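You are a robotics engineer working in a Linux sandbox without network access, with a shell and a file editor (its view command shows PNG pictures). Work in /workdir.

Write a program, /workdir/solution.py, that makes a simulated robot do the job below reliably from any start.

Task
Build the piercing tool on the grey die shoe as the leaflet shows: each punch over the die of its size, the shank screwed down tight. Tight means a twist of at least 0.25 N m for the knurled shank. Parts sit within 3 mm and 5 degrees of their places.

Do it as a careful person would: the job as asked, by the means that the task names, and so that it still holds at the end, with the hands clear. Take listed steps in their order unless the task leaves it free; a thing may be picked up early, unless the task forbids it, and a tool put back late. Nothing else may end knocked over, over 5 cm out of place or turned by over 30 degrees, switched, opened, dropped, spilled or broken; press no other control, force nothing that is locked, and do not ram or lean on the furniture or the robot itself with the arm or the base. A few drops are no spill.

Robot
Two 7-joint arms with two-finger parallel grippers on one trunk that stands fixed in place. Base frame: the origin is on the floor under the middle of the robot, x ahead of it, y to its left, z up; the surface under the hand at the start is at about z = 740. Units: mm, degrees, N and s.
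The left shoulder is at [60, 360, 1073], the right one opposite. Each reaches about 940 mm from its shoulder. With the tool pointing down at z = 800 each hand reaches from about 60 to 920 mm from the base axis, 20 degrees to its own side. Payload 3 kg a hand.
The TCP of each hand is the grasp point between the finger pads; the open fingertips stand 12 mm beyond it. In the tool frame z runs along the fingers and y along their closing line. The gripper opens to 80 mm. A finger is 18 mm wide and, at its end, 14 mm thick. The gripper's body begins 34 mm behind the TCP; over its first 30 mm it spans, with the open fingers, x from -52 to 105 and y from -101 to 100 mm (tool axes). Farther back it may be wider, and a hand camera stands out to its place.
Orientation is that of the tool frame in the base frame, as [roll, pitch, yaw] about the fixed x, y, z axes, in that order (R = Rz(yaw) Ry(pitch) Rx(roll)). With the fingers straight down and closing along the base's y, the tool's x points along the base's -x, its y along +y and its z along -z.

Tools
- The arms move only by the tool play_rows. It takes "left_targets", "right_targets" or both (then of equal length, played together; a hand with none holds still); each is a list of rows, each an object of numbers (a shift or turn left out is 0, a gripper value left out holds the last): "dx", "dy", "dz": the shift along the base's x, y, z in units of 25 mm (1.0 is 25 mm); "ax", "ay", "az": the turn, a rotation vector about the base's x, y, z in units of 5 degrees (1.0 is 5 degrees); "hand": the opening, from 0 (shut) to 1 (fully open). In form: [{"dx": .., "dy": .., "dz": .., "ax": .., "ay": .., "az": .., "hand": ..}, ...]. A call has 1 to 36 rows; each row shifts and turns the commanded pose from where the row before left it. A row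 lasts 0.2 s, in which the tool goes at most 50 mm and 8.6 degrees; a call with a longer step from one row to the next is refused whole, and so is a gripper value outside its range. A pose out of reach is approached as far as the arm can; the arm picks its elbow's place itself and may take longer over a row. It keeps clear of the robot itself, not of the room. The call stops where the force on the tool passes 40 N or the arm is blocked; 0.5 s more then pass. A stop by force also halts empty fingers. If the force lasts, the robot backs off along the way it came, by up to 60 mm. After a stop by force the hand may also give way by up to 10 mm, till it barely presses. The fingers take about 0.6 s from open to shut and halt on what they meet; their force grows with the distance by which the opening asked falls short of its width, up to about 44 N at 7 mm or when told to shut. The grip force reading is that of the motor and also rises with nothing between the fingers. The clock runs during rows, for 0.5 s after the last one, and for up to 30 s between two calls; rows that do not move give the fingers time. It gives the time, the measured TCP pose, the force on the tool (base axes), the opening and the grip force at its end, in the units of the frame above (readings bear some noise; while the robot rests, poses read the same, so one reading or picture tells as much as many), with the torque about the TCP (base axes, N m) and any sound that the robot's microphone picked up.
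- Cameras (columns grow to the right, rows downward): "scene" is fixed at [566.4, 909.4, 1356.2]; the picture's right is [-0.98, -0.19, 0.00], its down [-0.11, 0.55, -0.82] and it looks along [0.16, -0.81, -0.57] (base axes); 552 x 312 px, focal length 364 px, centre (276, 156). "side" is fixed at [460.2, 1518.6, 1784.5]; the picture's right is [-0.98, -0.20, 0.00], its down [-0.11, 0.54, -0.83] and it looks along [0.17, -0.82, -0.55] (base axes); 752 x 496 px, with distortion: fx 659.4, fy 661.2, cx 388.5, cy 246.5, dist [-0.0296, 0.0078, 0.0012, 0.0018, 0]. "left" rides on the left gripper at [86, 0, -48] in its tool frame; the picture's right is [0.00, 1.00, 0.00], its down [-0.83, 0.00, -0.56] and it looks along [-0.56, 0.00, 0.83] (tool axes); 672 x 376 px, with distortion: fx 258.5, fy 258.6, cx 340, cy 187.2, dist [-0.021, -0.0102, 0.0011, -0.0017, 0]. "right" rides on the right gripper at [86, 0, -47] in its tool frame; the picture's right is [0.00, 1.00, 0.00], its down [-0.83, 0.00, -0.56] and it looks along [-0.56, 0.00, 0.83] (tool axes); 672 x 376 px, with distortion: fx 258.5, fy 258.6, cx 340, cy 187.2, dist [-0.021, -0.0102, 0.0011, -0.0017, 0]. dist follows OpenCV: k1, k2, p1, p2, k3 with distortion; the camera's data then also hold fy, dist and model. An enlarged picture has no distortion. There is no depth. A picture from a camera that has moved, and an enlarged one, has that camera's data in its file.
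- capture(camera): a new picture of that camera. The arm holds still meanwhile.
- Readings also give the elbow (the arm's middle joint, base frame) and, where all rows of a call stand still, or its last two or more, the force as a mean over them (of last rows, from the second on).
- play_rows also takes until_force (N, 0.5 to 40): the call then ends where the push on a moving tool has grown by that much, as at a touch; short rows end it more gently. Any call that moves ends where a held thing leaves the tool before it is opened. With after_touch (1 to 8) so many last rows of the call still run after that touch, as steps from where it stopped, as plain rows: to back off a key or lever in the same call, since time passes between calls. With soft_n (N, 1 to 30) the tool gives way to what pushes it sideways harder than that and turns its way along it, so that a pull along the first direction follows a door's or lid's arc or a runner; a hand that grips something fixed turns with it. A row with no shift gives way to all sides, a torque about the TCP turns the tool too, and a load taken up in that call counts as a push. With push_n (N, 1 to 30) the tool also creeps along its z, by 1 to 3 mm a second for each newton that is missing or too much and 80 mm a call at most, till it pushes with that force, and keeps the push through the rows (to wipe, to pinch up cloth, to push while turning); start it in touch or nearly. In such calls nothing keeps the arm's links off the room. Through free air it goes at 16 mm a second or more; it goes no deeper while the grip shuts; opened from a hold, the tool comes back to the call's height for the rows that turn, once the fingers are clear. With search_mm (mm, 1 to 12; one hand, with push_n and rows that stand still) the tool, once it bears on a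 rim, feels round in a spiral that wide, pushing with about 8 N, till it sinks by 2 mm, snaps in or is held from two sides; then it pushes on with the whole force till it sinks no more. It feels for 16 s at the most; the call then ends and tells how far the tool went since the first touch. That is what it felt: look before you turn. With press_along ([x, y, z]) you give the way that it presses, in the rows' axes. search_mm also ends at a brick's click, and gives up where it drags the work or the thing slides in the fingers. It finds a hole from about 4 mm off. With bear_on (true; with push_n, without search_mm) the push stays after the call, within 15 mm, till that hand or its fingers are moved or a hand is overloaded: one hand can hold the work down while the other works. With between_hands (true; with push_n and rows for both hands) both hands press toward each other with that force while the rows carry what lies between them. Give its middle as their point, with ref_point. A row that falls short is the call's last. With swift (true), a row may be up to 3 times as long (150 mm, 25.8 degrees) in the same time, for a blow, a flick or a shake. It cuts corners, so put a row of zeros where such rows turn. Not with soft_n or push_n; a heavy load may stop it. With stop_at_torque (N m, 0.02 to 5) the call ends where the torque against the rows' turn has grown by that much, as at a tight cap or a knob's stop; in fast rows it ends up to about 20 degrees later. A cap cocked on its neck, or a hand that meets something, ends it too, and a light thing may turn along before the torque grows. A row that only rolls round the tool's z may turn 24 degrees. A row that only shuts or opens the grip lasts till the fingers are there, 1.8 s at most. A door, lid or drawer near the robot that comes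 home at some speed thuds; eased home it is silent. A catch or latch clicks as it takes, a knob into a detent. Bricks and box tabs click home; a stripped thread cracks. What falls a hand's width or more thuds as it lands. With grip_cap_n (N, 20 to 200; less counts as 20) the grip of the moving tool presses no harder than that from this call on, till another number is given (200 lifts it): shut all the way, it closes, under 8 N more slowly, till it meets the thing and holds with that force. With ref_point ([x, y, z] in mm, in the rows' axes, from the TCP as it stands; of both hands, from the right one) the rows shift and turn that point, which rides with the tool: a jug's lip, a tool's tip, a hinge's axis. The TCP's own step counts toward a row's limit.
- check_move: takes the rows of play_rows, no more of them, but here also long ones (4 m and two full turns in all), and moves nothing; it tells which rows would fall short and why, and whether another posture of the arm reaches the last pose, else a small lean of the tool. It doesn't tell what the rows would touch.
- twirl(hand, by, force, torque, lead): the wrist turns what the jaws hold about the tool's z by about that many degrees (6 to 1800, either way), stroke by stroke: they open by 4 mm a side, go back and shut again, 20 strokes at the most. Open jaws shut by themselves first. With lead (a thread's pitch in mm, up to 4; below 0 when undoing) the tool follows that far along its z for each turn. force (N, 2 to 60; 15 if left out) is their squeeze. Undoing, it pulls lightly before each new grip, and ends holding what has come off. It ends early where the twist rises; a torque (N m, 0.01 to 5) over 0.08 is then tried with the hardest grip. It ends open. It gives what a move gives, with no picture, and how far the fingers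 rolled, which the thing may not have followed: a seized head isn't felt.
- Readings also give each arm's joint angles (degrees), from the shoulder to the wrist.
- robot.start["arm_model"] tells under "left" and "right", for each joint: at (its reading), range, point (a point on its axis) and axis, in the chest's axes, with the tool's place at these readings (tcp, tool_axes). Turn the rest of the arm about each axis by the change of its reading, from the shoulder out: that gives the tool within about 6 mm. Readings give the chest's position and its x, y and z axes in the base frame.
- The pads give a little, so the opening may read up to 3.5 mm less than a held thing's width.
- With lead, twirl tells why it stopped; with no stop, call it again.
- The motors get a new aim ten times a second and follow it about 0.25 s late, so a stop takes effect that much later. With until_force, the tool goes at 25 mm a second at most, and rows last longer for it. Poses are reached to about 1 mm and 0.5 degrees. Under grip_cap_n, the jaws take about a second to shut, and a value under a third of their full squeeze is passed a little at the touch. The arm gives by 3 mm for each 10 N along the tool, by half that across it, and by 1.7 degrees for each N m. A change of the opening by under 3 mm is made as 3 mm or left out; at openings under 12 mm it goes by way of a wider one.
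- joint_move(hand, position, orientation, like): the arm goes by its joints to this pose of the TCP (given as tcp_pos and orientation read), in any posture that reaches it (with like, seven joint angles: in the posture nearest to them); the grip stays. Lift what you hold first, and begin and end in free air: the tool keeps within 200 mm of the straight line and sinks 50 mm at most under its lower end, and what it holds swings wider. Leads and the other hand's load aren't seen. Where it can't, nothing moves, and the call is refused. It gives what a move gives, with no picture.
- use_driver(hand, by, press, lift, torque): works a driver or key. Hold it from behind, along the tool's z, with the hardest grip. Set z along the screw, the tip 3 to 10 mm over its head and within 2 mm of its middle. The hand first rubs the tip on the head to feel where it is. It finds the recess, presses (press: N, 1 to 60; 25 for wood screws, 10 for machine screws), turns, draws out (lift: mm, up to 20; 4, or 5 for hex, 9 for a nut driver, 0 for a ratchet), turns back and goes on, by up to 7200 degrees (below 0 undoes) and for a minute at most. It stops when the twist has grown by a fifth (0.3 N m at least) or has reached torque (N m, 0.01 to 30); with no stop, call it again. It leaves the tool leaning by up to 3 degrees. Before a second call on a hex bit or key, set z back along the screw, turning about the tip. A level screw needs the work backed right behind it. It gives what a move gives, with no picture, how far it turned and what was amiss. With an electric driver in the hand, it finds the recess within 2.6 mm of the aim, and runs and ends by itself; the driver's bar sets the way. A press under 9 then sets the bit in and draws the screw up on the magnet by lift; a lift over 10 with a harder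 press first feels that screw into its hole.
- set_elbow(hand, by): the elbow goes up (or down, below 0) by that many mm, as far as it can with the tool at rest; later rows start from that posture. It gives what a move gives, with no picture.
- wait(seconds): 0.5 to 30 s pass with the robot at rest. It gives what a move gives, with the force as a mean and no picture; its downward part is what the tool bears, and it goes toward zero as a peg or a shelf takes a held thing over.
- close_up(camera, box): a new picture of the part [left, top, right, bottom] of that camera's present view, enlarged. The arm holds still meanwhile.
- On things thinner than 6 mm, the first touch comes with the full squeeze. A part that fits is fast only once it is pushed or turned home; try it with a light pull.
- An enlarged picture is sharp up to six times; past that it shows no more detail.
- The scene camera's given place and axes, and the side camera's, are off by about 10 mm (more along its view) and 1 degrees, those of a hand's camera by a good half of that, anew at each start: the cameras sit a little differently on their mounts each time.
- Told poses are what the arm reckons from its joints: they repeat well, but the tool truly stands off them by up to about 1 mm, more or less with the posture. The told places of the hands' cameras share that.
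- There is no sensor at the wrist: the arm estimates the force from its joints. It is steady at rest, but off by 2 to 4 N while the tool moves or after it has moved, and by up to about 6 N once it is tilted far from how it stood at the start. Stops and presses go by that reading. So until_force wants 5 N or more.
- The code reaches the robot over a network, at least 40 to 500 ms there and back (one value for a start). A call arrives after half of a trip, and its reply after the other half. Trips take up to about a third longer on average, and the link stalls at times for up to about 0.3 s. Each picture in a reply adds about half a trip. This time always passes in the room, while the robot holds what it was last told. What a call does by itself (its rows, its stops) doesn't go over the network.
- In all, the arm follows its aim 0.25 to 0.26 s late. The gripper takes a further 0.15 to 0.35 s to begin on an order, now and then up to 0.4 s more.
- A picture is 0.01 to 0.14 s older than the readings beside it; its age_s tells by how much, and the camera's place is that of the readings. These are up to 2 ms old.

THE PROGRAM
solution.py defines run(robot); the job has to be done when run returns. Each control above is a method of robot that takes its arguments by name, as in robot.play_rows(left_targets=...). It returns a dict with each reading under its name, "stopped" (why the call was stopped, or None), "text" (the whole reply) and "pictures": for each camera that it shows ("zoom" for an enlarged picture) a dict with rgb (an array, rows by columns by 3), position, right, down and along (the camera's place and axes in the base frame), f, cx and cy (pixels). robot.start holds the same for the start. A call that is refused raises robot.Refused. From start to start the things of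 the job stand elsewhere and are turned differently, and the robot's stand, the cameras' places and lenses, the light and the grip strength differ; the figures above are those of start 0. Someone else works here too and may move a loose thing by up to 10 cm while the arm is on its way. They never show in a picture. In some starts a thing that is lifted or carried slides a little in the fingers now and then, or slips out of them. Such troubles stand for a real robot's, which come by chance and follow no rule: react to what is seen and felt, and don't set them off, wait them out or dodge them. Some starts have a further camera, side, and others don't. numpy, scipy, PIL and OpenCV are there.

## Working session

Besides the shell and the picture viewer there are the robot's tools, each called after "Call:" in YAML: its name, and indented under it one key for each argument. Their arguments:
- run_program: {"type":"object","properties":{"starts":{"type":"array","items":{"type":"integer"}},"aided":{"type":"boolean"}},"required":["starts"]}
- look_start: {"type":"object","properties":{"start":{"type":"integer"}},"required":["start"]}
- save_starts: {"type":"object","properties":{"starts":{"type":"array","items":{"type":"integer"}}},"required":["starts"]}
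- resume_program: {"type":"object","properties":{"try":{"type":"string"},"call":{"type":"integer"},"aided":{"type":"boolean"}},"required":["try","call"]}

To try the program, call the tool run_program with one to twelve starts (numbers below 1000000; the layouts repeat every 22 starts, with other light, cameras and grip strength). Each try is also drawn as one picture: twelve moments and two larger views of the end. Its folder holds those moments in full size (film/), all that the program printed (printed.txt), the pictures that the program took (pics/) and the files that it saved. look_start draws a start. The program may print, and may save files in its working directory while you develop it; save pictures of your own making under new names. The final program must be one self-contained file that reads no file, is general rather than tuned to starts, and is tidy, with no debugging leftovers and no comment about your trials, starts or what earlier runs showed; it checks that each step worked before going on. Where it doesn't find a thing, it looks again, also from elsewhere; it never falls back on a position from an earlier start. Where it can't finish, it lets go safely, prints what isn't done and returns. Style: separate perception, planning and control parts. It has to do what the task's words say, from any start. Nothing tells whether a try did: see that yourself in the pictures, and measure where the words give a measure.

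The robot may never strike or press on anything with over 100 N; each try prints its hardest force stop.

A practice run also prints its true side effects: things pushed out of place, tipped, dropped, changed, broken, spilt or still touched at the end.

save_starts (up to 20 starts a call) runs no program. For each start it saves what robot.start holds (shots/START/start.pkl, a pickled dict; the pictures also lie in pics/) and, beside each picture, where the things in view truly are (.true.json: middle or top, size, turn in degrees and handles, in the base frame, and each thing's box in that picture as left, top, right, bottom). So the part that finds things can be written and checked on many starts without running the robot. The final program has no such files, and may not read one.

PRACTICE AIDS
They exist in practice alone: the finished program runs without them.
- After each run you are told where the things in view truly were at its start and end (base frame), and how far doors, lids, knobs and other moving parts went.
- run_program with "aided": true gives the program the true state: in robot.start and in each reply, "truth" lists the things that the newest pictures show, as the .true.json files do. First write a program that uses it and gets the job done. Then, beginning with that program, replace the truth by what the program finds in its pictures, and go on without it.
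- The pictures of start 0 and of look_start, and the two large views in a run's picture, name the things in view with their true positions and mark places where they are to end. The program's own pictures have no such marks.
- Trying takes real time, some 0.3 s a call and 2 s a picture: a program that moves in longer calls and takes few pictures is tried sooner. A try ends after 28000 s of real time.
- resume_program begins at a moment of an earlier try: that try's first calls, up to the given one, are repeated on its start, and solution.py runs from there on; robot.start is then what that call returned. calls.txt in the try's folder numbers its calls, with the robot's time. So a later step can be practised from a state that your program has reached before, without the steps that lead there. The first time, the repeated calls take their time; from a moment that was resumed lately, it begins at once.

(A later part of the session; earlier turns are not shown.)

```bash
cd /workdir; cat src/d_finding.py
```

```text
# ----------------------------------------------------------------------------------------------
# Perception: finding the things on the bench
# ----------------------------------------------------------------------------------------------

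WORK_AREA = ((480, 1020), (-520, 640))
CELL = 1.5
SIGHT = 300
LONGEST_SLIDE = 20


def tones(rgb):
    logs = np.log(np.asarray(rgb, np.float32) + 6)
    return np.stack([logs[..., 0] - logs[..., 1], logs[..., 2] - logs[..., 1], logs[..., 1]], -1)


def wood_tone(view):
    """The tone of the table, which stands in for a white balance."""
    found = tones(cv2.blur(view.rgb, (5, 5))).reshape(-1, 3)
    woody = (found[:, 0] > 0.03) & (found[:, 0] < 0.45) & (found[:, 1] < -0.18) & (found[:, 1] > -0.6)
    return np.median(found[woody] if woody.sum() > 1000 else found, axis=0)


def spot(view, kind, foot_height, count=4):
    """Rough poses at which the view shows a face of the kind's colour and outline, best first."""
    shape = kind.shape
    xs, ys = (np.arange(low, high, CELL) for low, high in WORK_AREA)
    cells = np.stack(np.broadcast_arrays(xs[:, None], ys[None], foot_height + shape.height), -1)
    alike = kind.tint.likeness(tones(view.colours(cells)) - view.wood) * view.inside(view.project(cells))
    half = math.ceil((shape.radius + 6) / CELL)
    x, y = np.mgrid[-half:half + 1, -half:half + 1] * CELL
    yaws = [0] if shape.round else np.arange(0, 180, 5)
    scores = []
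    for yaw in yaws:
        c, s = math.cos(math.radians(yaw)), math.sin(math.radians(yaw))
        face = shape.on_face(c * x + s * y, c * y - s * x)
        around = shape.on_face(c * x + s * y, c * y - s * x, inset=-6) & ~face
        kernel = face / face.sum() - 0.7 * around / around.sum()
        scores.append(cv2.filter2D(alike.astype(np.float32), -1, kernel.astype(np.float32)))
    best, best_yaw, found = np.max(scores, 0), np.argmax(scores, 0), []
    while len(found) < count and best.max() > 0.15:
        i, j = np.unravel_index(best.argmax(), best.shape)
        found.append(upright([xs[i], ys[j], foot_height], yaws[best_yaw[i, j]]))
        best[np.hypot(xs[:, None] - xs[i], ys[None] - ys[j]) < shape.radius + 6] = 0
    return found


def face_likeness(view, kind, pose, others=()):
    """How much of the face that is in sight has the kind's colour."""
    shape = kind.shape
    x, y = np.mgrid[-1:1:41j, -1:1:41j] * shape.radius
    on = shape.on_face(x, y, inset=0.8)
    points = apply(pose, np.stack([x[on], y[on], np.full(on.sum(), shape.height)], 1))
    points = points[view.sees(points, others)]
    if len(points) < 0.2 * on.sum():
        return 0.0
    return float(kind.tint.likeness(tones(view.colours(points)) - view.wood).mean())


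def fit_resting(view, kind, rough, reach, others=(), lift=0.6):
    """Fits the kind within the reach of a rough pose and lift of its height, leaning as that does."""
    shape, middle = kind.shape, middle_of(kind.shape, rough)
    doubt = doubt_of([reach, reach, lift], [0.15 + lift / 6] * 2 + [3])
    spins = np.linspace(-1, 1, 2 * math.ceil(reach / 4) + 1) * min(reach / 2, 6)
    poses = [nudged(rough, np.r_[unit(view.eye - middle) * depth, UP * spin], middle)
             for spin in ([0] if shape.round and stands(rough) else spins)
             for depth in ([0] if lift < 3 else [-1.5 * lift, 0, 1.5 * lift])]
    match = locate(view, shape, poses, level_grid(reach, 1.0), doubt, others, keep=3 if stands(rough) else 12)
    return refine([view], shape, match.pose, doubt, others)


def fit_either_way(view, kind, rough, reach, others=(), lift=0.6):
    """Like fit_resting, but a plate is tried both ways round."""
    match = fit_resting(view, kind, rough, reach, others, lift)
    if kind.shape.round:
        return match
    doubt = doubt_of([1, 1, lift], [0.15 + lift / 6] * 2 + [1])
    return best_of([match, refine([view], kind.shape, spun(match.pose, 180), doubt, others)])


def recognise(view, kind, rough, reach, others=(), lift=0.6):
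    """Like fit_either_way, but the score also counts the colour of the face."""
    match = fit_either_way(view, kind, rough, reach, others, lift)
    match.score *= min(1.0, face_likeness(view, kind, match.pose, others) / 0.5)
    return match


def find_guide(view, thing, others):
    """Fits a plate that cannot be far from where it is thought to be."""
    doubt = doubt_of([2, 2, 1.5], [0.3, 0.3, 0.6])
    return locate(view, thing.kind.shape, [thing.pose], level_grid(2, 0.5), doubt, others)


def fit_held(view, kind, held):
    """Fits a part between the jaws, where it may have slid down or swung about their line."""
    shape, across, pose = kind.shape, view.tool[:3, 1], view.tool @ held
    axes = np.stack([np.cross(across, UP), across, UP], 1)
    lever = apply(pose, [0, 0, shape.height / 2]) - view.tool[:3, 3]
    doubt = doubt_of([0.3, 0.5, 2.5], [0.4, 1, 0.3], axes, lever)
    unmoved, *slid = (refine([view], shape, raised(pose, -drop), doubt) for drop in range(0, LONGEST_SLIDE + 1, 2))
    match = best_of(slid) if best_of(slid).score > unmoved.score + 0.03 else unmoved
    if match.score > kind.sure:
        return match
    poses = [view.tool @ frame(rotation=turn([0, swing, 0])) @ held for swing in range(-20, 21, 4)]
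    shifts = grid((axes[:, 0], 6, 1.0), (UP, 12, 1.0))
    return locate(view, shape, poses, shifts, doubt_of([1, 0.5, 3], [0.5, 4, 0.5], axes, lever), keep=4)


def grounded(view, pose, like, point):
    """The pose, leaning like another and slid along the sight line till their points are level."""
    seen, height = apply(pose, point), apply(like, point)[2]
    seen = view.eye + (seen - view.eye) * (height - view.eye[2]) / (seen[2] - view.eye[2])
    spin = turn_vector(pose[:3, :3] @ like[:3, :3].T)[2]
    return frame(seen, turn(UP * spin) @ like[:3, :3]) @ frame(-np.asarray(point, float))


@dataclass
class Sighting:
    side: str
    told: np.ndarray        # the camera's pose as the arm tells it
    seen: np.ndarray        # the shoe's pose in the camera's frame
    weight: np.ndarray      # whitens an error of that pose


def sighting_of(side, view, match):
    spread = match.spread + doubt_of([0.35] * 3, [0.12] * 3)
    return Sighting(side, view.told, inverse(view.pose) @ match.pose, np.linalg.cholesky(np.linalg.inv(spread)).T)


def calibrate(sightings):
    """The shoe's pose and the true mounts of the hand cameras that best explain the sightings."""
    middle = [0, 0, SHOE.shape.height / 2]

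    def unpack(x):
        mounts = {side: frame(x[i:i + 3], turn(x[i + 3:i + 6])) for side, i in (("left", 4), ("right", 10))}
        return upright(x[:3], x[3]), mounts

    def errors(x):
        shoe, mounts = unpack(x)
        found = [[(x[2] - TABLE_HEIGHT) / 0.4], x[4:] / np.tile([4, 4, 7, 0.6, 0.6, 0.6], 2)]
        for sighting in sightings:
            seen = sighting.told @ mounts[sighting.side] @ sighting.seen
            spin = turn_vector(seen[:3, :3] @ shoe[:3, :3].T)
            found.append(sighting.weight @ np.r_[apply(seen, middle) - apply(shoe, middle), spin])
        return np.concatenate(found)

    first = sightings[0].told @ sightings[0].seen
    start = np.r_[first[:2, 3], TABLE_HEIGHT, yaw_of(first), np.zeros(12)]
    return unpack(least_squares(errors, start, loss="soft_l1", f_scale=2.0).x)


class Eye:
    """The camera on one hand."""

    def __init__(self, robot, arm):
        self.robot, self.arm, self.side = robot, arm, arm.side
        self.lens = View(robot.start["pictures"][self.side])
        self.on_tool = inverse(arm.pose) @ self.lens.told
        self.mount = np.eye(4)
        self.wood = wood_tone(self.lens)
        self.tool = arm.pose    # at the last picture, which tells it more exactly than the arm does

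    def view_of(self, picture):
        view = View(picture, self.mount, self.wood)
        view.tool = self.tool = view.told @ inverse(self.on_tool)
        view.screens = [Body(finger_solids(self.arm.width, padding=1.5), view.tool)]
        return view

    def wide(self):
        return self.view_of(self.robot.capture(camera=self.side)["pictures"][self.side])

    def close(self, shape, pose, margin):
        """A picture of the shape at this pose and of the margin round it, at up to 4 px a mm."""
        camera = self.arm.pose @ self.on_tool @ self.mount
        pixels = self.lens.project(apply(pose, shape.hull), camera)
        scale = self.lens.focal[0] / max(apply(inverse(camera), pose[:3, 3])[2], 30)
        extent = np.ptp(pixels, axis=0) + 2 * margin * scale
        size = self.lens.size * min(1.0, max(*(extent / self.lens.size), scale / 4, 1 / 6))
        corner = np.clip((pixels.min(0) + pixels.max(0) - size) / 2, 0, self.lens.size - size)
        box = [float(np.floor(edge)) for edge in (*corner, *(corner + size))]
        return self.view_of(self.robot.close_up(camera=self.side, box=box)["pictures"]["zoom"])

    def viewpoint(self, point, rotation, distance):
        """The tool's pose at which the camera looks at the point from that distance."""
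        return frame(point - rotation @ apply(self.on_tool, [0, 0, distance]), rotation)


def look_for(eye, bench, thing, view, strictness):
    """The pose of a thing that the view shows standing on the table, or None."""
    kind, others = thing.kind, bench.screens(but=thing)
    height = bench.level + kind.stand
    for rough in spot(view, kind, height):
        top = apply(rough, [0, 0, kind.shape.height - 2])
        taken = any(other.body.distance(top) < 3 for other in bench.known(but=thing))
        if taken or abs(top[1] - view.eye[1]) > SIGHT:
            continue
        close = eye.close(kind.shape, rough, 25)
        match = recognise(close, kind, rough, 14, others)
        if match.score > strictness * kind.sure:
            return grounded(close, match.pose, rough, [0, 0, kind.shape.height])
    return None


def look_again(eye, thing, reach, others):
    """The exact pose of a thing that rests within the reach of where it was seen, or None."""
    kind = thing.kind
    view = eye.close(kind.shape, thing.pose, reach + 6)
    match = fit_either_way(view, kind, thing.pose, reach, others)
    point = [0, 0, kind.shape.height * (1 if stands(thing.pose) else 0.5)]
    pose = grounded(view, match.pose, thing.pose, point)
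    return pose if match.score > kind.sure and gap_between(pose, thing.pose)[1] < 7 else None


def offset_of_mouth(eye, berth, hold, bench):
    """How far the hole of a berth is seen beside the place where it was thought to be."""
    guide = berth.guide
    view = eye.close(guide.kind.shape, guide.pose, 6)
    match = find_guide(view, guide, bench.screens(but=guide) + [Body(hold.kind.shape.solids, view.tool @ hold.pose)])
    if match.score < guide.kind.sure:
        return np.zeros(3)
    hole = apply(inverse(guide.pose), berth.mouth)
    return apply(grounded(view, match.pose, guide.pose, hole), hole) - berth.mouth


def look_in_rack(eye, bench, view):
    """Notes which of the pillars and punches stands in each slot of the rack."""
    for along in RACK_SLOTS:
        slot = bench.rack.pose @ frame([along, 0, PILLAR.stand])
        wanted = {thing.kind: thing for thing in bench.unseen() if thing.kind.stand == PILLAR.stand}
        taken = any(np.linalg.norm(thing.pose[:3, 3] - slot[:3, 3]) < 10 for thing in bench.known())
        if taken or not wanted or not view.sees(apply(slot, PILLAR.shape.hull)).all():
            continue
        close = eye.close(PILLAR.shape, slot, 10)
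        matches = {kind: fit_resting(close, kind, slot, 3, bench.screens()) for kind in wanted}
        kind = max(matches, key=lambda kind: matches[kind].score)
        if matches[kind].score > 1.2 * kind.sure:
            wanted[kind].pose = grounded(close, matches[kind].pose, slot, [0, 0, kind.shape.height])


def look_round(eye, bench, strictness):
    """Notes every thing not yet seen that can be made out from where the camera stands."""
    view = eye.wide()
    for thing in sorted(bench.unseen(), key=lambda thing: -thing.kind.shape.radius):
        if thing.kind.stand != PILLAR.stand:
            thing.pose = look_for(eye, bench, thing, view, strictness)
        if thing.kind is SHANK and thing.pose is not None:
            bench.holder = thing.pose[:3, 3] - UP * SHANK.stand
    if bench.rack.pose is not None:
        look_in_rack(eye, bench, view)


# ----------------------------------------------------------------------------------------------
# Perception: finding a part that has been moved or has fallen
# ----------------------------------------------------------------------------------------------

RESTING, LOOSE = doubt_of([4, 4, 1], [2, 2, 8]), doubt_of([5, 5, 6], [15, 15, 15])
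FAR_SIDE = 850


@dataclass
class Lead:
    """A close picture that may show a lost part, and the likeliest matches in it."""
    view: View
    matches: list

    @property
    def score(self):
        return self.matches[0].score if self.matches else 0.0


def find_in_hole(views, kind, pose, others):
    """Fits a part that is in the hole of this pose, but maybe not all the way down; None if it is not."""
    shifts = grid(((1, 0, 0), 3, 1.5), ((0, 1, 0), 3, 1.5), (UP, 36, 1.5)) + 33 * UP
    doubt = doubt_of([1.5, 1.5, 3], [1.5, 1.5, 1.5])
    match = best_of([refine(views, kind.shape, rough.pose, doubt, others)
                     for rough in sweep(views, kind.shape, [pose], shifts, others, keep=5)])
    scores = [refine([view], kind.shape, match.pose, doubt, others).score for view in views]
    return match.pose if min(scores) > 0.8 * kind.sure and np.mean(scores) > kind.sure else None


def oddities(view, bench, cell=3.0):
    """Places on the table at which the view shows something small that is not yet accounted for.

    On the far side, what hangs on to something large is a corner of the leaflet.
    """
    xs, ys = (np.arange(low, high, cell) for low, high in WORK_AREA)
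    cells = np.stack(np.broadcast_arrays(xs[:, None], ys[None], bench.level + 8), -1)
    points = cells.reshape(-1, 3)
    odd = (WOOD.likeness(tones(view.colours(points)) - view.wood) < 0.6) | ~view.sees(points)
    hidden = ~view.sees(points, bench.obstacles())
    odd, hidden = (mask.reshape(cells.shape[:2]).astype(np.uint8) for mask in (odd, hidden))
    large = cv2.morphologyEx(odd, cv2.MORPH_OPEN, np.ones((27, 27)))
    large[-1] = 1
    small = (odd > large | cv2.dilate(hidden, np.ones((5, 5)))).astype(np.uint8)
    count, labels, boxes, middles = cv2.connectedComponentsWithStats(cv2.dilate(small, np.ones((3, 3))))
    corners = labels[(large > 0) & (cells[..., 0] > FAR_SIDE)]
    return [np.array([xs[0], ys[0], bench.level]) + np.r_[middles[label, ::-1] * cell, 0]
            for label in range(1, count) if label not in corners and small[labels == label].sum() * cell ** 2 > 70]


def ways_to_lie(kind, place):
    """Poses in which a round part may have come to rest on a place, lean by lean."""
    bearings = np.arange(0, 360, 2.5 + 250 / kind.shape.height)
    return [[laid(kind.shape, place, bearing, lean) for bearing in (bearings if lean % 180 else [0])
             if not kind.reversible or bearing < 180] for lean in (0, *kind.rests)]


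def ways_to_stick(kind, pose):
    """Poses in which a part may be stuck askew in the mouth of its stand."""
    mouth = apply(pose, [0, 0, RACK.shape.height - kind.stand])
    return [[nudged(raised(pose, lift), np.r_[0, 0, 0, turn(UP * bearing) @ [lean, 0, 0]], mouth)
             for lean in (5, 11, 17, 23) for bearing in range(0, 360, 300 // lean)] for lift in (4, 12)]


def hiding_places(view, bench, thing):
    """Where a lost part may be: for each place, groups of poses and how far they may be off."""
    kind = thing.kind

    def away(place):
        return min(np.linalg.norm(place[:2] - point[:2]) for point in (thing.trace, thing.former[:3, 3]))

    if kind.shape.round:
        found = [(ways_to_lie(kind, place), 30) for place in sorted(oddities(view, bench), key=away)[:5]]
    else:
        found = [([[spun(rough, spin) for spin in (-5, 0, 5)]], 20) for rough in spot(view, kind, bench.level, 2)]
    if kind.stand and bench.in_hole(thing.former):
        found.append((ways_to_stick(kind, thing.former), 4))
    return found + [([[thing.former]], 20)]


def judged(views, shape, poses, bench):
    """Matches for those of the poses at which the shape could rest, best first."""
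    matches = [Match(pose, np.mean([evidence(view, shape, pose) ** 0.5 for view in views]) ** 2)
               for pose in poses if bench.bears(shape, pose)]
    return sorted(matches, key=lambda match: -match.score)


def lead_in(view, kind, groups, reach, bench):
    """Fits the kind within the reach of each group of poses."""
    shape, views = kind.shape, [view.overlook(bench.obstacles())]
    poses = [refine(views, shape, rough.pose, RESTING, reach=2.5).pose
             for poses in groups for rough in sweep(views, shape, poses, level_grid(reach, 2), keep=5)]
    return Lead(view, judged(views, shape, poses, bench)[:4])


def leads_to(eye, bench, thing):
    """What may be the lost part, as far as can be told from where the camera stands; best first."""
    kind, view = thing.kind, eye.wide()
    leads = [lead_in(eye.close(kind.shape, groups[0][0], reach + 20), kind, groups, reach, bench)
             for groups, reach in hiding_places(view, bench, thing)
             if view.sees(middle_of(kind.shape, groups[0][0])[None])[0]]
    return sorted(leads, key=lambda lead: -lead.score)


def follow_lead(view, kind, lead, bench):
    """The best match of the kind both in the lead's picture and in a view from another side.

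    A part that is propped up lies nearer along the first sight line than it seemed to.
    """
    shape, views, poses = kind.shape, [lead.view, view.overlook(bench.obstacles())], []
    for match in lead.matches:
        middle = middle_of(shape, match.pose)
        ray = unit(lead.view.eye - middle)
        hinge = unit(np.cross(ray, match.pose[:3, 2]))
        propped = [nudged(match.pose, np.r_[ray * depth, hinge * swing], middle)
                   for depth in range(-8, 33, 4) for swing in range(-35, 36, 7)]
        slides = grid((match.pose[:3, 2], shape.height / 8, 2), (hinge, 2, 2))
        for group, shifts in (([match.pose], level_grid(10, 1)), (propped, slides)):
            for rough in sweep(views, shape, group, shifts, keep=2):
                pose = refine(views, shape, rough.pose, LOOSE, reach=2.5).pose
                ways = [pose] if shape.round else [pose, spun(pose, 180)]
                poses += [refine(views, shape, way, LOOSE).pose for way in ways]
    return best_of(judged(views, shape, poses, bench) + [Match(lead.matches[0].pose, 0.0)])


def come_to_rest(kind, pose, level):
    """The pose, put right where it is close to one in which the kind rests on the table or in its stand."""
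    shape = kind.shape
    if kind.reversible and lean_of(pose) > 100:
        pose = end_for_end(shape, pose)
    middle, lean, height = middle_of(shape, pose), lean_of(pose), span_of(shape, pose)[0] - level
    if shape.round:
        pose = frame(pose[:3, 3], laid(shape, middle, bearing_of(pose), lean)[:3, :3])
    rest = min((0, *kind.rests), key=lambda rest: abs(rest - lean))
    floor = min((0, kind.stand * (rest == 0)), key=lambda floor: abs(floor - height))
    if abs(rest - lean) > 3 + 150 / max(shape.height, shape.radius) or abs(floor - height) > 6:
        return pose
    pose = nudged(pose, np.r_[0, 0, 0, unit(np.cross(UP, pose[:3, 2])) * (rest - lean)], middle)
    return raised(pose, level + floor - span_of(shape, pose)[0])
```

```bash
cd /workdir; sed -n 80,135p src/b_parts.py; cat src/e_planning.py
```

```text
class Step:
    """Where a part goes: along the shoe, and the height of its foot over the shoe's foot."""
    kind: Kind
    along: float
    entry: float            # where it meets its hole or its pillars
    rest: float             # where it ends
    guide: Kind = None      # the plate whose hole it goes into
    pressed: bool = False   # whether it goes the last of the way under the shut fingertips
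    screw: float = 0.0      # by how much it is screwed in before the fingers let go


LEAFLET = [
    Step(LARGE_BUTTON, 15, entry=26, rest=10, guide=SHOE, pressed=True),
    Step(SMALL_BUTTON, -15, entry=26, rest=10, guide=SHOE, pressed=True),
    Step(PILLAR, -50, entry=26, rest=6, guide=SHOE),
    Step(PILLAR, 50, entry=26, rest=6, guide=SHOE),
    Step(STRIPPER, 0, entry=98, rest=26),
    Step(SPRING, 50, entry=98, rest=40),
    Step(SPRING, -50, entry=98, rest=40),
    Step(TOP_PLATE, 0, entry=98, rest=72),
    Step(LARGE_PUNCH, 15, entry=88, rest=31, guide=TOP_PLATE, pressed=True),
    Step(SMALL_PUNCH, -15, entry=88, rest=31, guide=TOP_PLATE, pressed=True),
    Step(SHANK, 0, entry=88, rest=87, guide=TOP_PLATE, screw=80),
]


@dataclass(eq=False)
class Thing:
    kind: Kind
    pose: np.ndarray = None     # None while nobody knows where it is
    former: np.ndarray = None   # where it was before that
    trace: np.ndarray = None    # the point from which it went missing
    fitted: bool = False
    balked: list = field(default_factory=list)      # poses of the tool at which it could not be taken

    @property
    def body(self):
        return Body(self.kind.shape.solids, self.pose)

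    def leave(self):
        self.former, self.trace, self.pose = self.pose, self.pose[:3, 3], None


@dataclass
class Berth:
    """A place to put a part."""
    pose: np.ndarray
    depth: float = 0.0      # how far over that pose the part meets its hole or its pillars
    guide: Thing = None     # the plate whose hole it goes into
    pressed: bool = False
    screw: float = 0.0

    @property
    def mouth(self):
        return apply(self.pose, [0, 0, self.depth])

# ----------------------------------------------------------------------------------------------
# Planning: what an arm reaches, and how a hand takes and places a part
# ----------------------------------------------------------------------------------------------

FINGERS_DOWN = np.diag([-1.0, 1.0, -1.0])
FINGERTIP, FINGER_HALF_WIDTH, FULL_OPENING = 12.0, 9.0, 80.0
FINGER = [(9, 0, 14.5, -8, 12), (10, 3, 20, -16, -8), (11, 5, 28, -34, -16)]
PALM = [Box((-22, -101, -100), (22, 101, -34)), Box((-38, -95, -155), (38, 95, -90)),
        Box((-52, -17, -80), (-22, 17, -37)), Box((22, -8, -90), (50, 8, -60)),
        Box((50, -8, -75), (70, 8, -48)), Box((70, -24, -72), (105, 24, -34))]
RELEASE = 8
TWISTS = np.arange(-190, 91, 10)
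TILTS = (0, 8, 16, 22, 28, 33, 38, 43, 48)
FALLEN_TILTS = (0, 12, -12, 20, -20, 28, 35, 40, 44)
PLAYS = ((14, 0), (10, 3), (6, 8))      # room between the open jaws and the part, and its risk


class Trouble(Exception):
    """A step did not go as it should."""


def finger_solids(opening, padding=0.0):
    boxes = []
    for half_width, inner, outer, back, front in FINGER:
        for side in (-1, 1):
            ys = sorted(side * (opening / 2 + y) for y in (inner - padding / 3, outer + padding))
            boxes.append(Box((-half_width - padding, ys[0], back - padding), (half_width + padding, ys[1], front)))
    return boxes


@functools.cache
def hand_skin(opening):
    return np.vstack([box.skin(4.5) for box in finger_solids(opening)] + [box.skin(8) for box in PALM])


def attitude(heading, tilt):
    """The tool's rotation: a heading of 0 has the camera at the robot's side, a tilt raises it."""
    return turn([0, 0, heading]) @ turn([0, tilt, 0]) @ FINGERS_DOWN


def heading_of(tool):
    return math.degrees(math.atan2(-tool[0, 1], tool[1, 1]))


def tilt_of(tool):
    return math.degrees(math.atan2(tool[2, 0], -tool[2, 2]))


def lowest_edge(tool):
    """The middle of the shut fingertips' lowest edge or face, in the tool's frame."""
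    return np.array([-FINGER_HALF_WIDTH * np.clip(tool[2, 0] / 0.08, -1, 1), 0, FINGERTIP])


def finger_drop(tool):
    """How far the fingertips reach below the TCP."""
    return FINGERTIP * abs(tool[2, 2]) + FINGER_HALF_WIDTH * abs(tool[2, 0])


def hang(tool, load):
    """How far the hand and the points of its load reach below the TCP."""
    return tool[2, 3] - apply(tool, np.vstack([hand_skin(FULL_OPENING), *load]))[:, 2].min()


class Reach:
    """Where one arm can put its tool."""

    STRETCH, WRIST_OFFSET, HAND_LENGTH = 719.3, 88.0, 207.0

    def __init__(self, start, side):
        self.sign = 1 if side == "left" else -1
        self.shoulder = np.add(start["chest position"], start["arm_model"][side]["point"][0])

    def azimuth(self, position):
        return math.degrees(math.atan2(position[1] - self.shoulder[1], position[0] - self.shoulder[0]))

    def twist(self, tool):
        """About the angle of the arm's last joint."""
        return wrap(self.sign * (heading_of(tool) - self.azimuth(tool[:3, 3])) + 45) - 45

    def stance(self, position, twist, tilt):
        return frame(position, attitude(self.azimuth(position) + self.sign * twist, tilt))

    def spare(self, tool):
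        """By how much the arm could stretch farther."""
        axis = tool[:3, 2]
        way = self.shoulder - (tool[:3, 3] - self.HAND_LENGTH * axis)
        along = way @ axis
        return self.STRETCH - math.hypot(along, np.linalg.norm(way - along * axis) - self.WRIST_OFFSET)

    def strain(self, tool, rise=0.0):
        """The cost of working at this pose and up to that far over it; infinite if out of reach."""
        spare = min(self.spare(tool), self.spare(raised(tool, rise)))
        twist, slant = self.twist(tool), angle_between(tool[:3, 2], -UP)
        if spare < 3 or slant > 56 or not TWISTS[0] - 3 < twist < TWISTS[-1] + 5:
            return math.inf
        lean = tool[:2, 2]
        askew = np.linalg.norm(lean - np.linalg.norm(lean) * unit(tool[:2, 3] - self.shoulder[:2]))
        return (1.5 * max(0, 16 - spare) + 0.2 * max(0, abs(twist + 50) - 125) + 0.01 * abs(twist)
                + max(0, slant - 45) + 25 * askew)

    def path(self, start, end, pace):
        """The poses of the rows from start to end, drawn in where they would be out of reach."""
        headings = [self.azimuth(pose[:3, 3]) + self.sign * self.twist(pose) for pose in (start, end)]
        leans = [turn([0, 0, -heading]) @ pose[:3, :3] for heading, pose in zip(headings, (start, end))]
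        lean = turn_vector(leans[1] @ leans[0].T)
        spare = min(10, self.spare(start) - 0.5, self.spare(end) - 0.5)
        count = math.ceil(max(np.linalg.norm(end[:3, 3] - start[:3, 3]) / pace, 1,
                              (abs(headings[1] - headings[0]) + np.linalg.norm(lean) / 2) / 8))
        while True:
            poses = [start]
            for part in np.arange(1, count + 1) / count:
                rotation = turn([0, 0, np.interp(part, [0, 1], headings)]) @ turn(part * lean) @ leans[0]
                pose = frame(start[:3, 3] + part * (end[:3, 3] - start[:3, 3]), rotation)
                while self.spare(pose) < spare:
                    pose[:2, 3] += 0.5 * unit(self.shoulder[:2] - pose[:2, 3])
                poses.append(pose)
            if all(shift <= pace + 1 and spin < 8.3 for shift, spin in map(gap_between, poses, poses[1:])):
                return poses[1:]
            count += 1


def crowding(tool, opening, bench, obstacles):
    """The cost of having the hand here among the obstacles; infinite if it would touch one.

    The leaflet is taken to lean back from just behind the farthest of them.
    """
    points = apply(tool, hand_skin(opening))
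    heights = points[:, 2] - bench.level
    far_side = max([body.pose[0, 3] for body in obstacles] + [tool[0, 3]]) + 30
    beyond = max(0, (points[:, 0] - far_side - 0.6 * heights).max())
    points = points[points[:, 2] < bench.skyline() + 10]
    near = [body for body in obstacles if len(points) and np.linalg.norm(body.pose[:2, 3] - tool[:2, 3]) < 230]
    gap = min([body.distance(points).min() for body in near] + [heights.min() + 3])
    return math.inf if min(gap, heights.min()) < 0.5 else 30 / gap + 0.6 * beyond


def viewpoints(eye, point, views, bench):
    """The tool's poses for those (twist, tilt, distance) views of a point that the arm can safely take."""
    reach = eye.arm.reach
    tools = [eye.viewpoint(point, reach.stance(point, twist, tilt)[:3, :3], distance)
             for twist, tilt, distance in views]
    return [tool for tool in tools
            if reach.strain(tool) + crowding(tool, FULL_OPENING, bench, bench.obstacles()) < 16]


def other_viewpoint(eye, shape, pose, earlier, bench):
    """The tool's pose for a clear, slanting view of a shape, unlike those from the earlier places; or None."""
    point, axis = middle_of(shape, pose), pose[:3, 2]
    points = apply(pose, shape.hull[::8])
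    screens = [body for body in bench.obstacles() if body.pose is not pose]

    def worth(tool):
        place = apply(tool @ eye.on_tool, [0, 0, 0])
        ray, rays = place - point, [other - point for other in earlier]
        hidden = np.any([body.blocks(points, place) for body in screens], 0).mean()
        apart = min([angle_between(ray, other) for other in rays] + [50])
        around = min([angle_between(np.cross(axis, ray), np.cross(axis, other)) for other in rays] + [40])
        slant = min(angle_between(ray, axis), angle_between(ray, -axis), 30)
        return apart + 0.5 * around + 2 * slant - 60 * hidden - 0.3 * angle_between(ray, UP)

    for distance in (170, 250):
        tools = viewpoints(eye, point, itertools.product(range(-180, 91, 30), (-12, 0, 20, 38), [distance]), bench)
        if tools:
            return max(tools, key=worth)
    return None


@dataclass
class Grip:
    """A way to hold a part."""
    cost: float
    width: float
    pose: np.ndarray        # of the part, taken either end up if its ends are alike
    tools: list             # poses of the tool that hold it alike

    @property
    def held(self):
        return inverse(self.tools[0]) @ self.pose


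def standing_grips(reach, kind, pose):
    if kind.shape.round:
        point = apply(pose, [0, 0, kind.grip])
        return [Grip(0.6 * tilt, kind.width, pose, [reach.stance(point, twist, tilt) for twist in TWISTS])
                for tilt in TILTS]
    return [Grip(0.8 * abs(tilt) + 0.3 * abs(along), kind.width, pose,
                 [pose @ frame([along, 0, kind.grip], attitude(heading, tilt))])
            for heading in (0, 180) for tilt in (0, -6, 6, -12, 12) for along in (0, -14, 14, -7, 7)]


def fallen_grips(kind, pose, level):
    """Ways to hold a round part that does not stand: by its sides or by its ends, with level jaws."""
    shape, lean, body = kind.shape, lean_of(pose), Body(kind.shape.solids, pose)
    headings = bearing_of(pose) + np.arange(0, 360, 180 if lean < 172 else 30)
    places = [(3 * rank, width, apply(pose, [0, 0, height]), headings)
              for rank, (height, width) in enumerate(kind.grips)]
    if abs(lean - 90) < 5 and shape.height < FULL_OPENING - 10:
        places += [(8 + abs(aside), shape.height, middle_of(shape, pose) + aside * pose[:3, 1], headings + 90)
                   for aside in (0, -5, 5)]
    for (cost, width, point, headings), tilt in itertools.product(places, FALLEN_TILTS):
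        for heading in headings:
            tool = frame(point, attitude(heading, tilt))
            tool = raised(tool, max(0, level + 1.5 + finger_drop(tool) - point[2]))
            way = [apply(raised(tool, up), hand_skin(width + (6 if up else 3))) for up in (0, 8, 16, 24)]
            if body.distance(np.vstack(way)).min() > 0.5:
                yield Grip(cost + 0.15 * abs(tilt), width, pose, [tool])


def grips_of(reach, thing, level):
    kind = thing.kind
    if stands(thing.pose) or not kind.shape.round:
        return standing_grips(reach, kind, thing.pose)
    poses = [thing.pose] + [end_for_end(kind.shape, thing.pose)] * kind.reversible
    return [grip for pose in poses for grip in fallen_grips(kind, pose, level)]


def lowest_hold(berth, tool):
    """The tool's pose over a berth at which the part is in as far as the fingers can take it."""
    return raised(tool, berth.pressed * max(0, berth.mouth[2] + finger_drop(tool) - tool[2, 3]))


def plan_placing(reach, kind, width, held, berth, bench, obstacles):
    """The cost and the tool's pose of the best way to hold the part in its berth."""
    best = (math.inf, None)
    level_jaws = 90 - math.degrees(math.atan2(held[1, 1], held[1, 0]))
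    for spin in level_jaws + np.arange(0, 360, 10) if kind.shape.round else [0]:
        tool = spun(berth.pose, spin) @ inverse(held)
        cost = reach.strain(tool, berth.depth + 20) + 100 * abs(tool[2, 1])
        if berth.screw:
            cost = max(cost, reach.strain(spun(berth.pose, spin - berth.screw) @ inverse(held)))
        if cost < best[0] and abs(tool[2, 1]) < 0.14:
            lowest = raised(lowest_hold(berth, tool), 5 * berth.pressed)
            cost += crowding(lowest, width + RELEASE, bench, obstacles)
            best = min(best, (cost, tool), key=lambda option: option[0])
    return best


def leaves_foot_free(kind, grip):
    """Whether enough of the part sticks out beyond the fingers to go into its place."""
    tool = inverse(grip.held)
    return tool[2, 3] - finger_drop(tool) > 0.55 * (kind.grip - FINGERTIP)


@dataclass
class Move:
    """Which arm takes which part, how, and where to."""
    cost: float
    arm: object = None
    thing: Thing = None
    grip: Grip = None
    tool: np.ndarray = None
    opening: float = None
    berth: Berth = None


def cheapest(moves):
    return min(moves, key=lambda move: move.cost)


def bad_luck(thing, tool):
    """The cost of taking the thing much as it could not be taken before."""
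    gaps = [gap_between(tool, other) for other in thing.balked]
    return sum(max(0, 45 - spin) for shift, spin in gaps if shift < 25)


def plan_move(arm, thing, grips, berth, bench, best, extra=0.0):
    """The best way for the arm to take the thing to the berth, unless the best so far is cheaper."""
    obstacles = bench.obstacles(but=thing)
    for grip in sorted(grips, key=lambda grip: grip.cost):
        cost = extra + grip.cost
        strains = [arm.reach.strain(tool, 60) + bad_luck(thing, tool) for tool in grip.tools]
        if cost + min(strains) >= best.cost:
            continue
        cost += plan_placing(arm.reach, thing.kind, grip.width, grip.held, berth, bench, obstacles)[0]
        for (strain, tool), (play, risk) in itertools.product(zip(strains, grip.tools), PLAYS):
            if cost + strain + risk < best.cost:
                total = cost + strain + risk + crowding(tool, grip.width + play, bench, obstacles)
                best = cheapest([best, Move(total, arm, thing, grip, tool, grip.width + play, berth)])
    return best


def stopovers(reach, thing, bench):
    """Berths on a free patch of the table from which a part is easier to take, each with its cost.

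    The part is set down as upright as it can be, and leaning toward the arm.
    """
    kind, obstacles = thing.kind, bench.obstacles(but=thing)

    def next_grip(place):
        return reach.stance(place + UP * 17, -165, 44)

    def tightness(place):
        room = min(body.distance(place) for body in obstacles)
        return crowding(next_grip(place), 40, bench, obstacles) + 600 / np.clip(room, 1, 130)

    def berth(lean):
        pose = laid(kind.shape, place, heading_of(next_grip(place)), lean)
        return Berth(shifted(pose, (place - apply(pose, [0, 0, kind.grip])) * [1, 1, 0]))

    patch = itertools.product((680, 640, 720), reach.sign * np.arange(255, 481, 45))
    place = min((np.array([x, y, bench.level]) for x, y in patch), key=tightness)
    leans = [(0, askew) for askew in (0, 10, 20, 30) if kind.squat]
    leans += [(rest, askew) for rest in kind.rests for askew in (0, 10, 20) if rest < 180]
    return [(30 + 0.6 * rest + 0.4 * askew, berth(rest + askew)) for rest, askew in leans]


def rocked(kind, pose):
    """The pose to which a part rocks back when it is let go at a stopover."""
    lean, points = lean_of(pose), apply(pose, kind.shape.hull)
    rest = max(rest for rest in (0, *kind.rests) if rest < lean + 1)
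    return nudged(pose, np.r_[0, 0, 0, pose[:3, 1] * (rest - lean)], points[points[:, 2].argmin()])


def plan_next_move(arms, things, berth, bench):
    """The best move toward filling the berth with one of the things: straight there, or to a stopover."""
    best = Move(math.inf)
    options = [(arm, thing, grips_of(arm.reach, thing, bench.level)) for arm in arms for thing in things]
    for arm, thing, grips in options:
        best = plan_move(arm, thing, [grip for grip in grips if leaves_foot_free(thing.kind, grip)], berth, bench, best)
    for arm, thing, grips in options:
        if best.arm is None or not stands(thing.pose):
            for extra, stopover in stopovers(arm.reach, thing, bench):
                best = plan_move(arm, thing, grips, stopover, bench, best, extra)
    return best
```

```bash
cd /workdir; cat src/f_control.py
```

```text
# ----------------------------------------------------------------------------------------------
# Control: moving an arm and its jaws
# ----------------------------------------------------------------------------------------------

STILL = {"dx": 0.0}
MOST_ROWS = 36
LONGEST_STROKE, WRING_STROKE = 272, 80


class Link:
    """Passes orders to the robot and keeps its newest readings."""

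    def __init__(self, robot):
        self.robot, self.readings = robot, robot.start

    def order(self, control, **arguments):
        try:
            self.readings = getattr(self.robot, control)(**arguments)
        except self.robot.Refused as refusal:
            raise Trouble(f"the robot refused an order: {refusal}") from refusal
        return self.readings


def row_between(start, end):
    shift = (end[:3, 3] - start[:3, 3]) / 25
    spin = turn_vector(end[:3, :3] @ start[:3, :3].T) / 5
    return dict(zip(("dx", "dy", "dz", "ax", "ay", "az"), map(float, (*shift, *spin))))


class Arm:
    def __init__(self, link, side):
        self.link, self.side = link, side
        self.reach = Reach(link.readings, side)

    def reading(self, name):
        return np.array(self.link.readings[f"{self.side}_{name}"], float)

    @property
    def pose(self):
        rotation = Rotation.from_euler("xyz", self.reading("orientation"), degrees=True)
        return frame(self.reading("tcp_pos"), rotation.as_matrix())

    @property
    def height(self):
        return self.reading("tcp_pos")[2]

    @property
    def width(self):
        return float(self.reading("grip_width"))

    def play(self, rows, **options):
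        return self.link.order("play_rows", **{f"{self.side}_targets": rows}, **options)

    def rows_to(self, targets, pace):
        poses = [self.pose]
        for target in targets:
            if max(gap_between(poses[-1], target)) > 0.05:
                poses += self.reach.path(poses[-1], target, pace) + [target]
        return list(map(row_between, poses, poses[1:])) or [dict(STILL)]

    def move(self, *targets, pace=35, opening=None, **options):
        """Goes straight from target to target; it is trouble if the arm is stopped or falls short."""
        rows = self.rows_to(targets, pace)
        if opening is not None:
            rows[0]["hand"] = opening / FULL_OPENING
        for first in range(0, len(rows), MOST_ROWS):
            reply = self.play(rows[first:first + MOST_ROWS], **options)
            if reply["stopped"]:
                raise Trouble(f"the {self.side} arm was stopped: {reply['stopped']}")
        shift, spin = gap_between(self.pose, targets[-1])
        if shift > 6 or spin > 4:
            raise Trouble(f"the {self.side} arm fell short by {shift:.0f} mm and {spin:.0f} degrees")

    def travel(self, target, floor, opening=None, load=()):
        """Goes up, across with the hand and its load above that height, and down to the target."""
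        ceiling = floor + max(hang(self.pose, load), hang(target, load))
        up, over = (raised(pose, max(0, ceiling - pose[2, 3])) for pose in (self.pose, target))
        self.move(up, over, target, opening=opening)

    def rise(self, to, pace=10):
        """Goes straight up to that height of the TCP."""
        if to > self.height:
            self.move(raised(self.pose, to - self.height), pace=pace)

    def settle(self, target, within=0.35):
        for _ in range(4):
            shift, spin = gap_between(self.pose, target)
            if shift < 2 * within and spin < within and np.linalg.norm((self.pose - target)[:2, 3]) < within:
                break
            self.move(target, pace=10)

    def lower(self, start, distance):
        """Goes straight down from that pose, by the distance or till it meets something."""
        self.play(self.rows_to([start, raised(start, -distance)], pace=5)[:MOST_ROWS], until_force=8)

    def set_jaws(self, opening):
        for _ in range(3):
            self.play([{"hand": min(opening / FULL_OPENING, 1.0)}, STILL, STILL])
            if self.width > opening - 3.5:
                break

    def grip(self, width):
        """Shuts the jaws on a thing of that width, with a halt just before they meet it."""
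        for _ in range(3):
            near = [{"hand": (width + 2.5) / FULL_OPENING}, STILL] if self.width > width + 6 else []
            if not self.play(near + [{"hand": 0.0}] + [STILL] * 5)["stopped"]:
                break

    def grips(self, width):
        return abs(self.width - width + 0.6) < 2.5 and self.reading("grip_force") > 10

    def bear_down(self, rows, force):
        """Plays the rows while the hand pushes down with that force and gives way sideways."""
        return self.play(rows, push_n=float(np.clip(force, 1, 30)), press_along=[0, 0, -1], soft_n=2)

    def push(self, force, distance=0.0):
        """Creeps down by about that distance, till it bears with that force."""
        self.bear_down([STILL] * int(min(MOST_ROWS, 7 + distance / 2.2)), force)

    def back_off(self):
        self.play([{"dz": 0.35}] * 2)

    def feel_for_hole(self, force, within):
        self.play([STILL] * 4, push_n=float(np.clip(force, 1, 30)), press_along=[0, 0, -1], search_mm=within)

    def screw_on(self, angle, force):
        """Turns the hand clockwise about the vertical while it bears down with that force."""
        count = math.ceil(angle / 5)
        self.bear_down([{"az": -angle / count / 5}] * count, force)

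    def rows_to_roll(self, angle):
        count = math.ceil(abs(angle) / 20)
        return [row_between(self.pose, spun(self.pose, angle / count))] * count + [STILL]

    def run_down(self, width, angle):
        """Screws in what stands between the jaws by that angle, in as few strokes as the wrist allows."""
        start, opening, count = self.pose, self.width, math.ceil(angle / LONGEST_STROKE)
        stroke = angle / count
        for turned in np.arange(count) * stroke:
            if turned:
                self.move(spun(raised(start, -turned / 360 * THREAD_PITCH), stroke))
                self.play(self.rows_to_roll(-stroke))
            self.grip(width)
            stopped = not self.grips(width) or self.bear_down(self.rows_to_roll(stroke), 3)["stopped"]
            self.set_jaws(opening)
            if stopped:
                break

    def wring(self, width, torque):
        """Grips, turns clockwise bit by bit till that torque has shown four times, and lets go.

        Gives the highest torque that lasted over three steps, as single readings scatter.
        """
        opening, turned = self.width, 0
        self.grip(width)
        moments = [self.reading("moment")[2]]
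        while turned < WRING_STROKE and sum(moment - moments[0] > torque for moment in moments) < 4:
            step = 5 if moments[-1] - moments[0] < torque / 3 else 2
            self.play([{"az": -step / 10}] * 2 + [STILL] * 3)
            moments.append(self.reading("moment")[2])
            turned += step
        self.set_jaws(opening)
        unloaded = (moments[0] + self.reading("moment")[2]) / 2
        return np.convolve(moments, np.ones(3) / 3, "valid").max() - unloaded

    def let_go(self):
        """Lowers what is still between the jaws till it bears on something, and opens them."""
        if self.width > 4 and self.grips(self.width):
            self.lower(self.pose, self.height - TABLE_HEIGHT)
            self.set_jaws(self.width + RELEASE)
```

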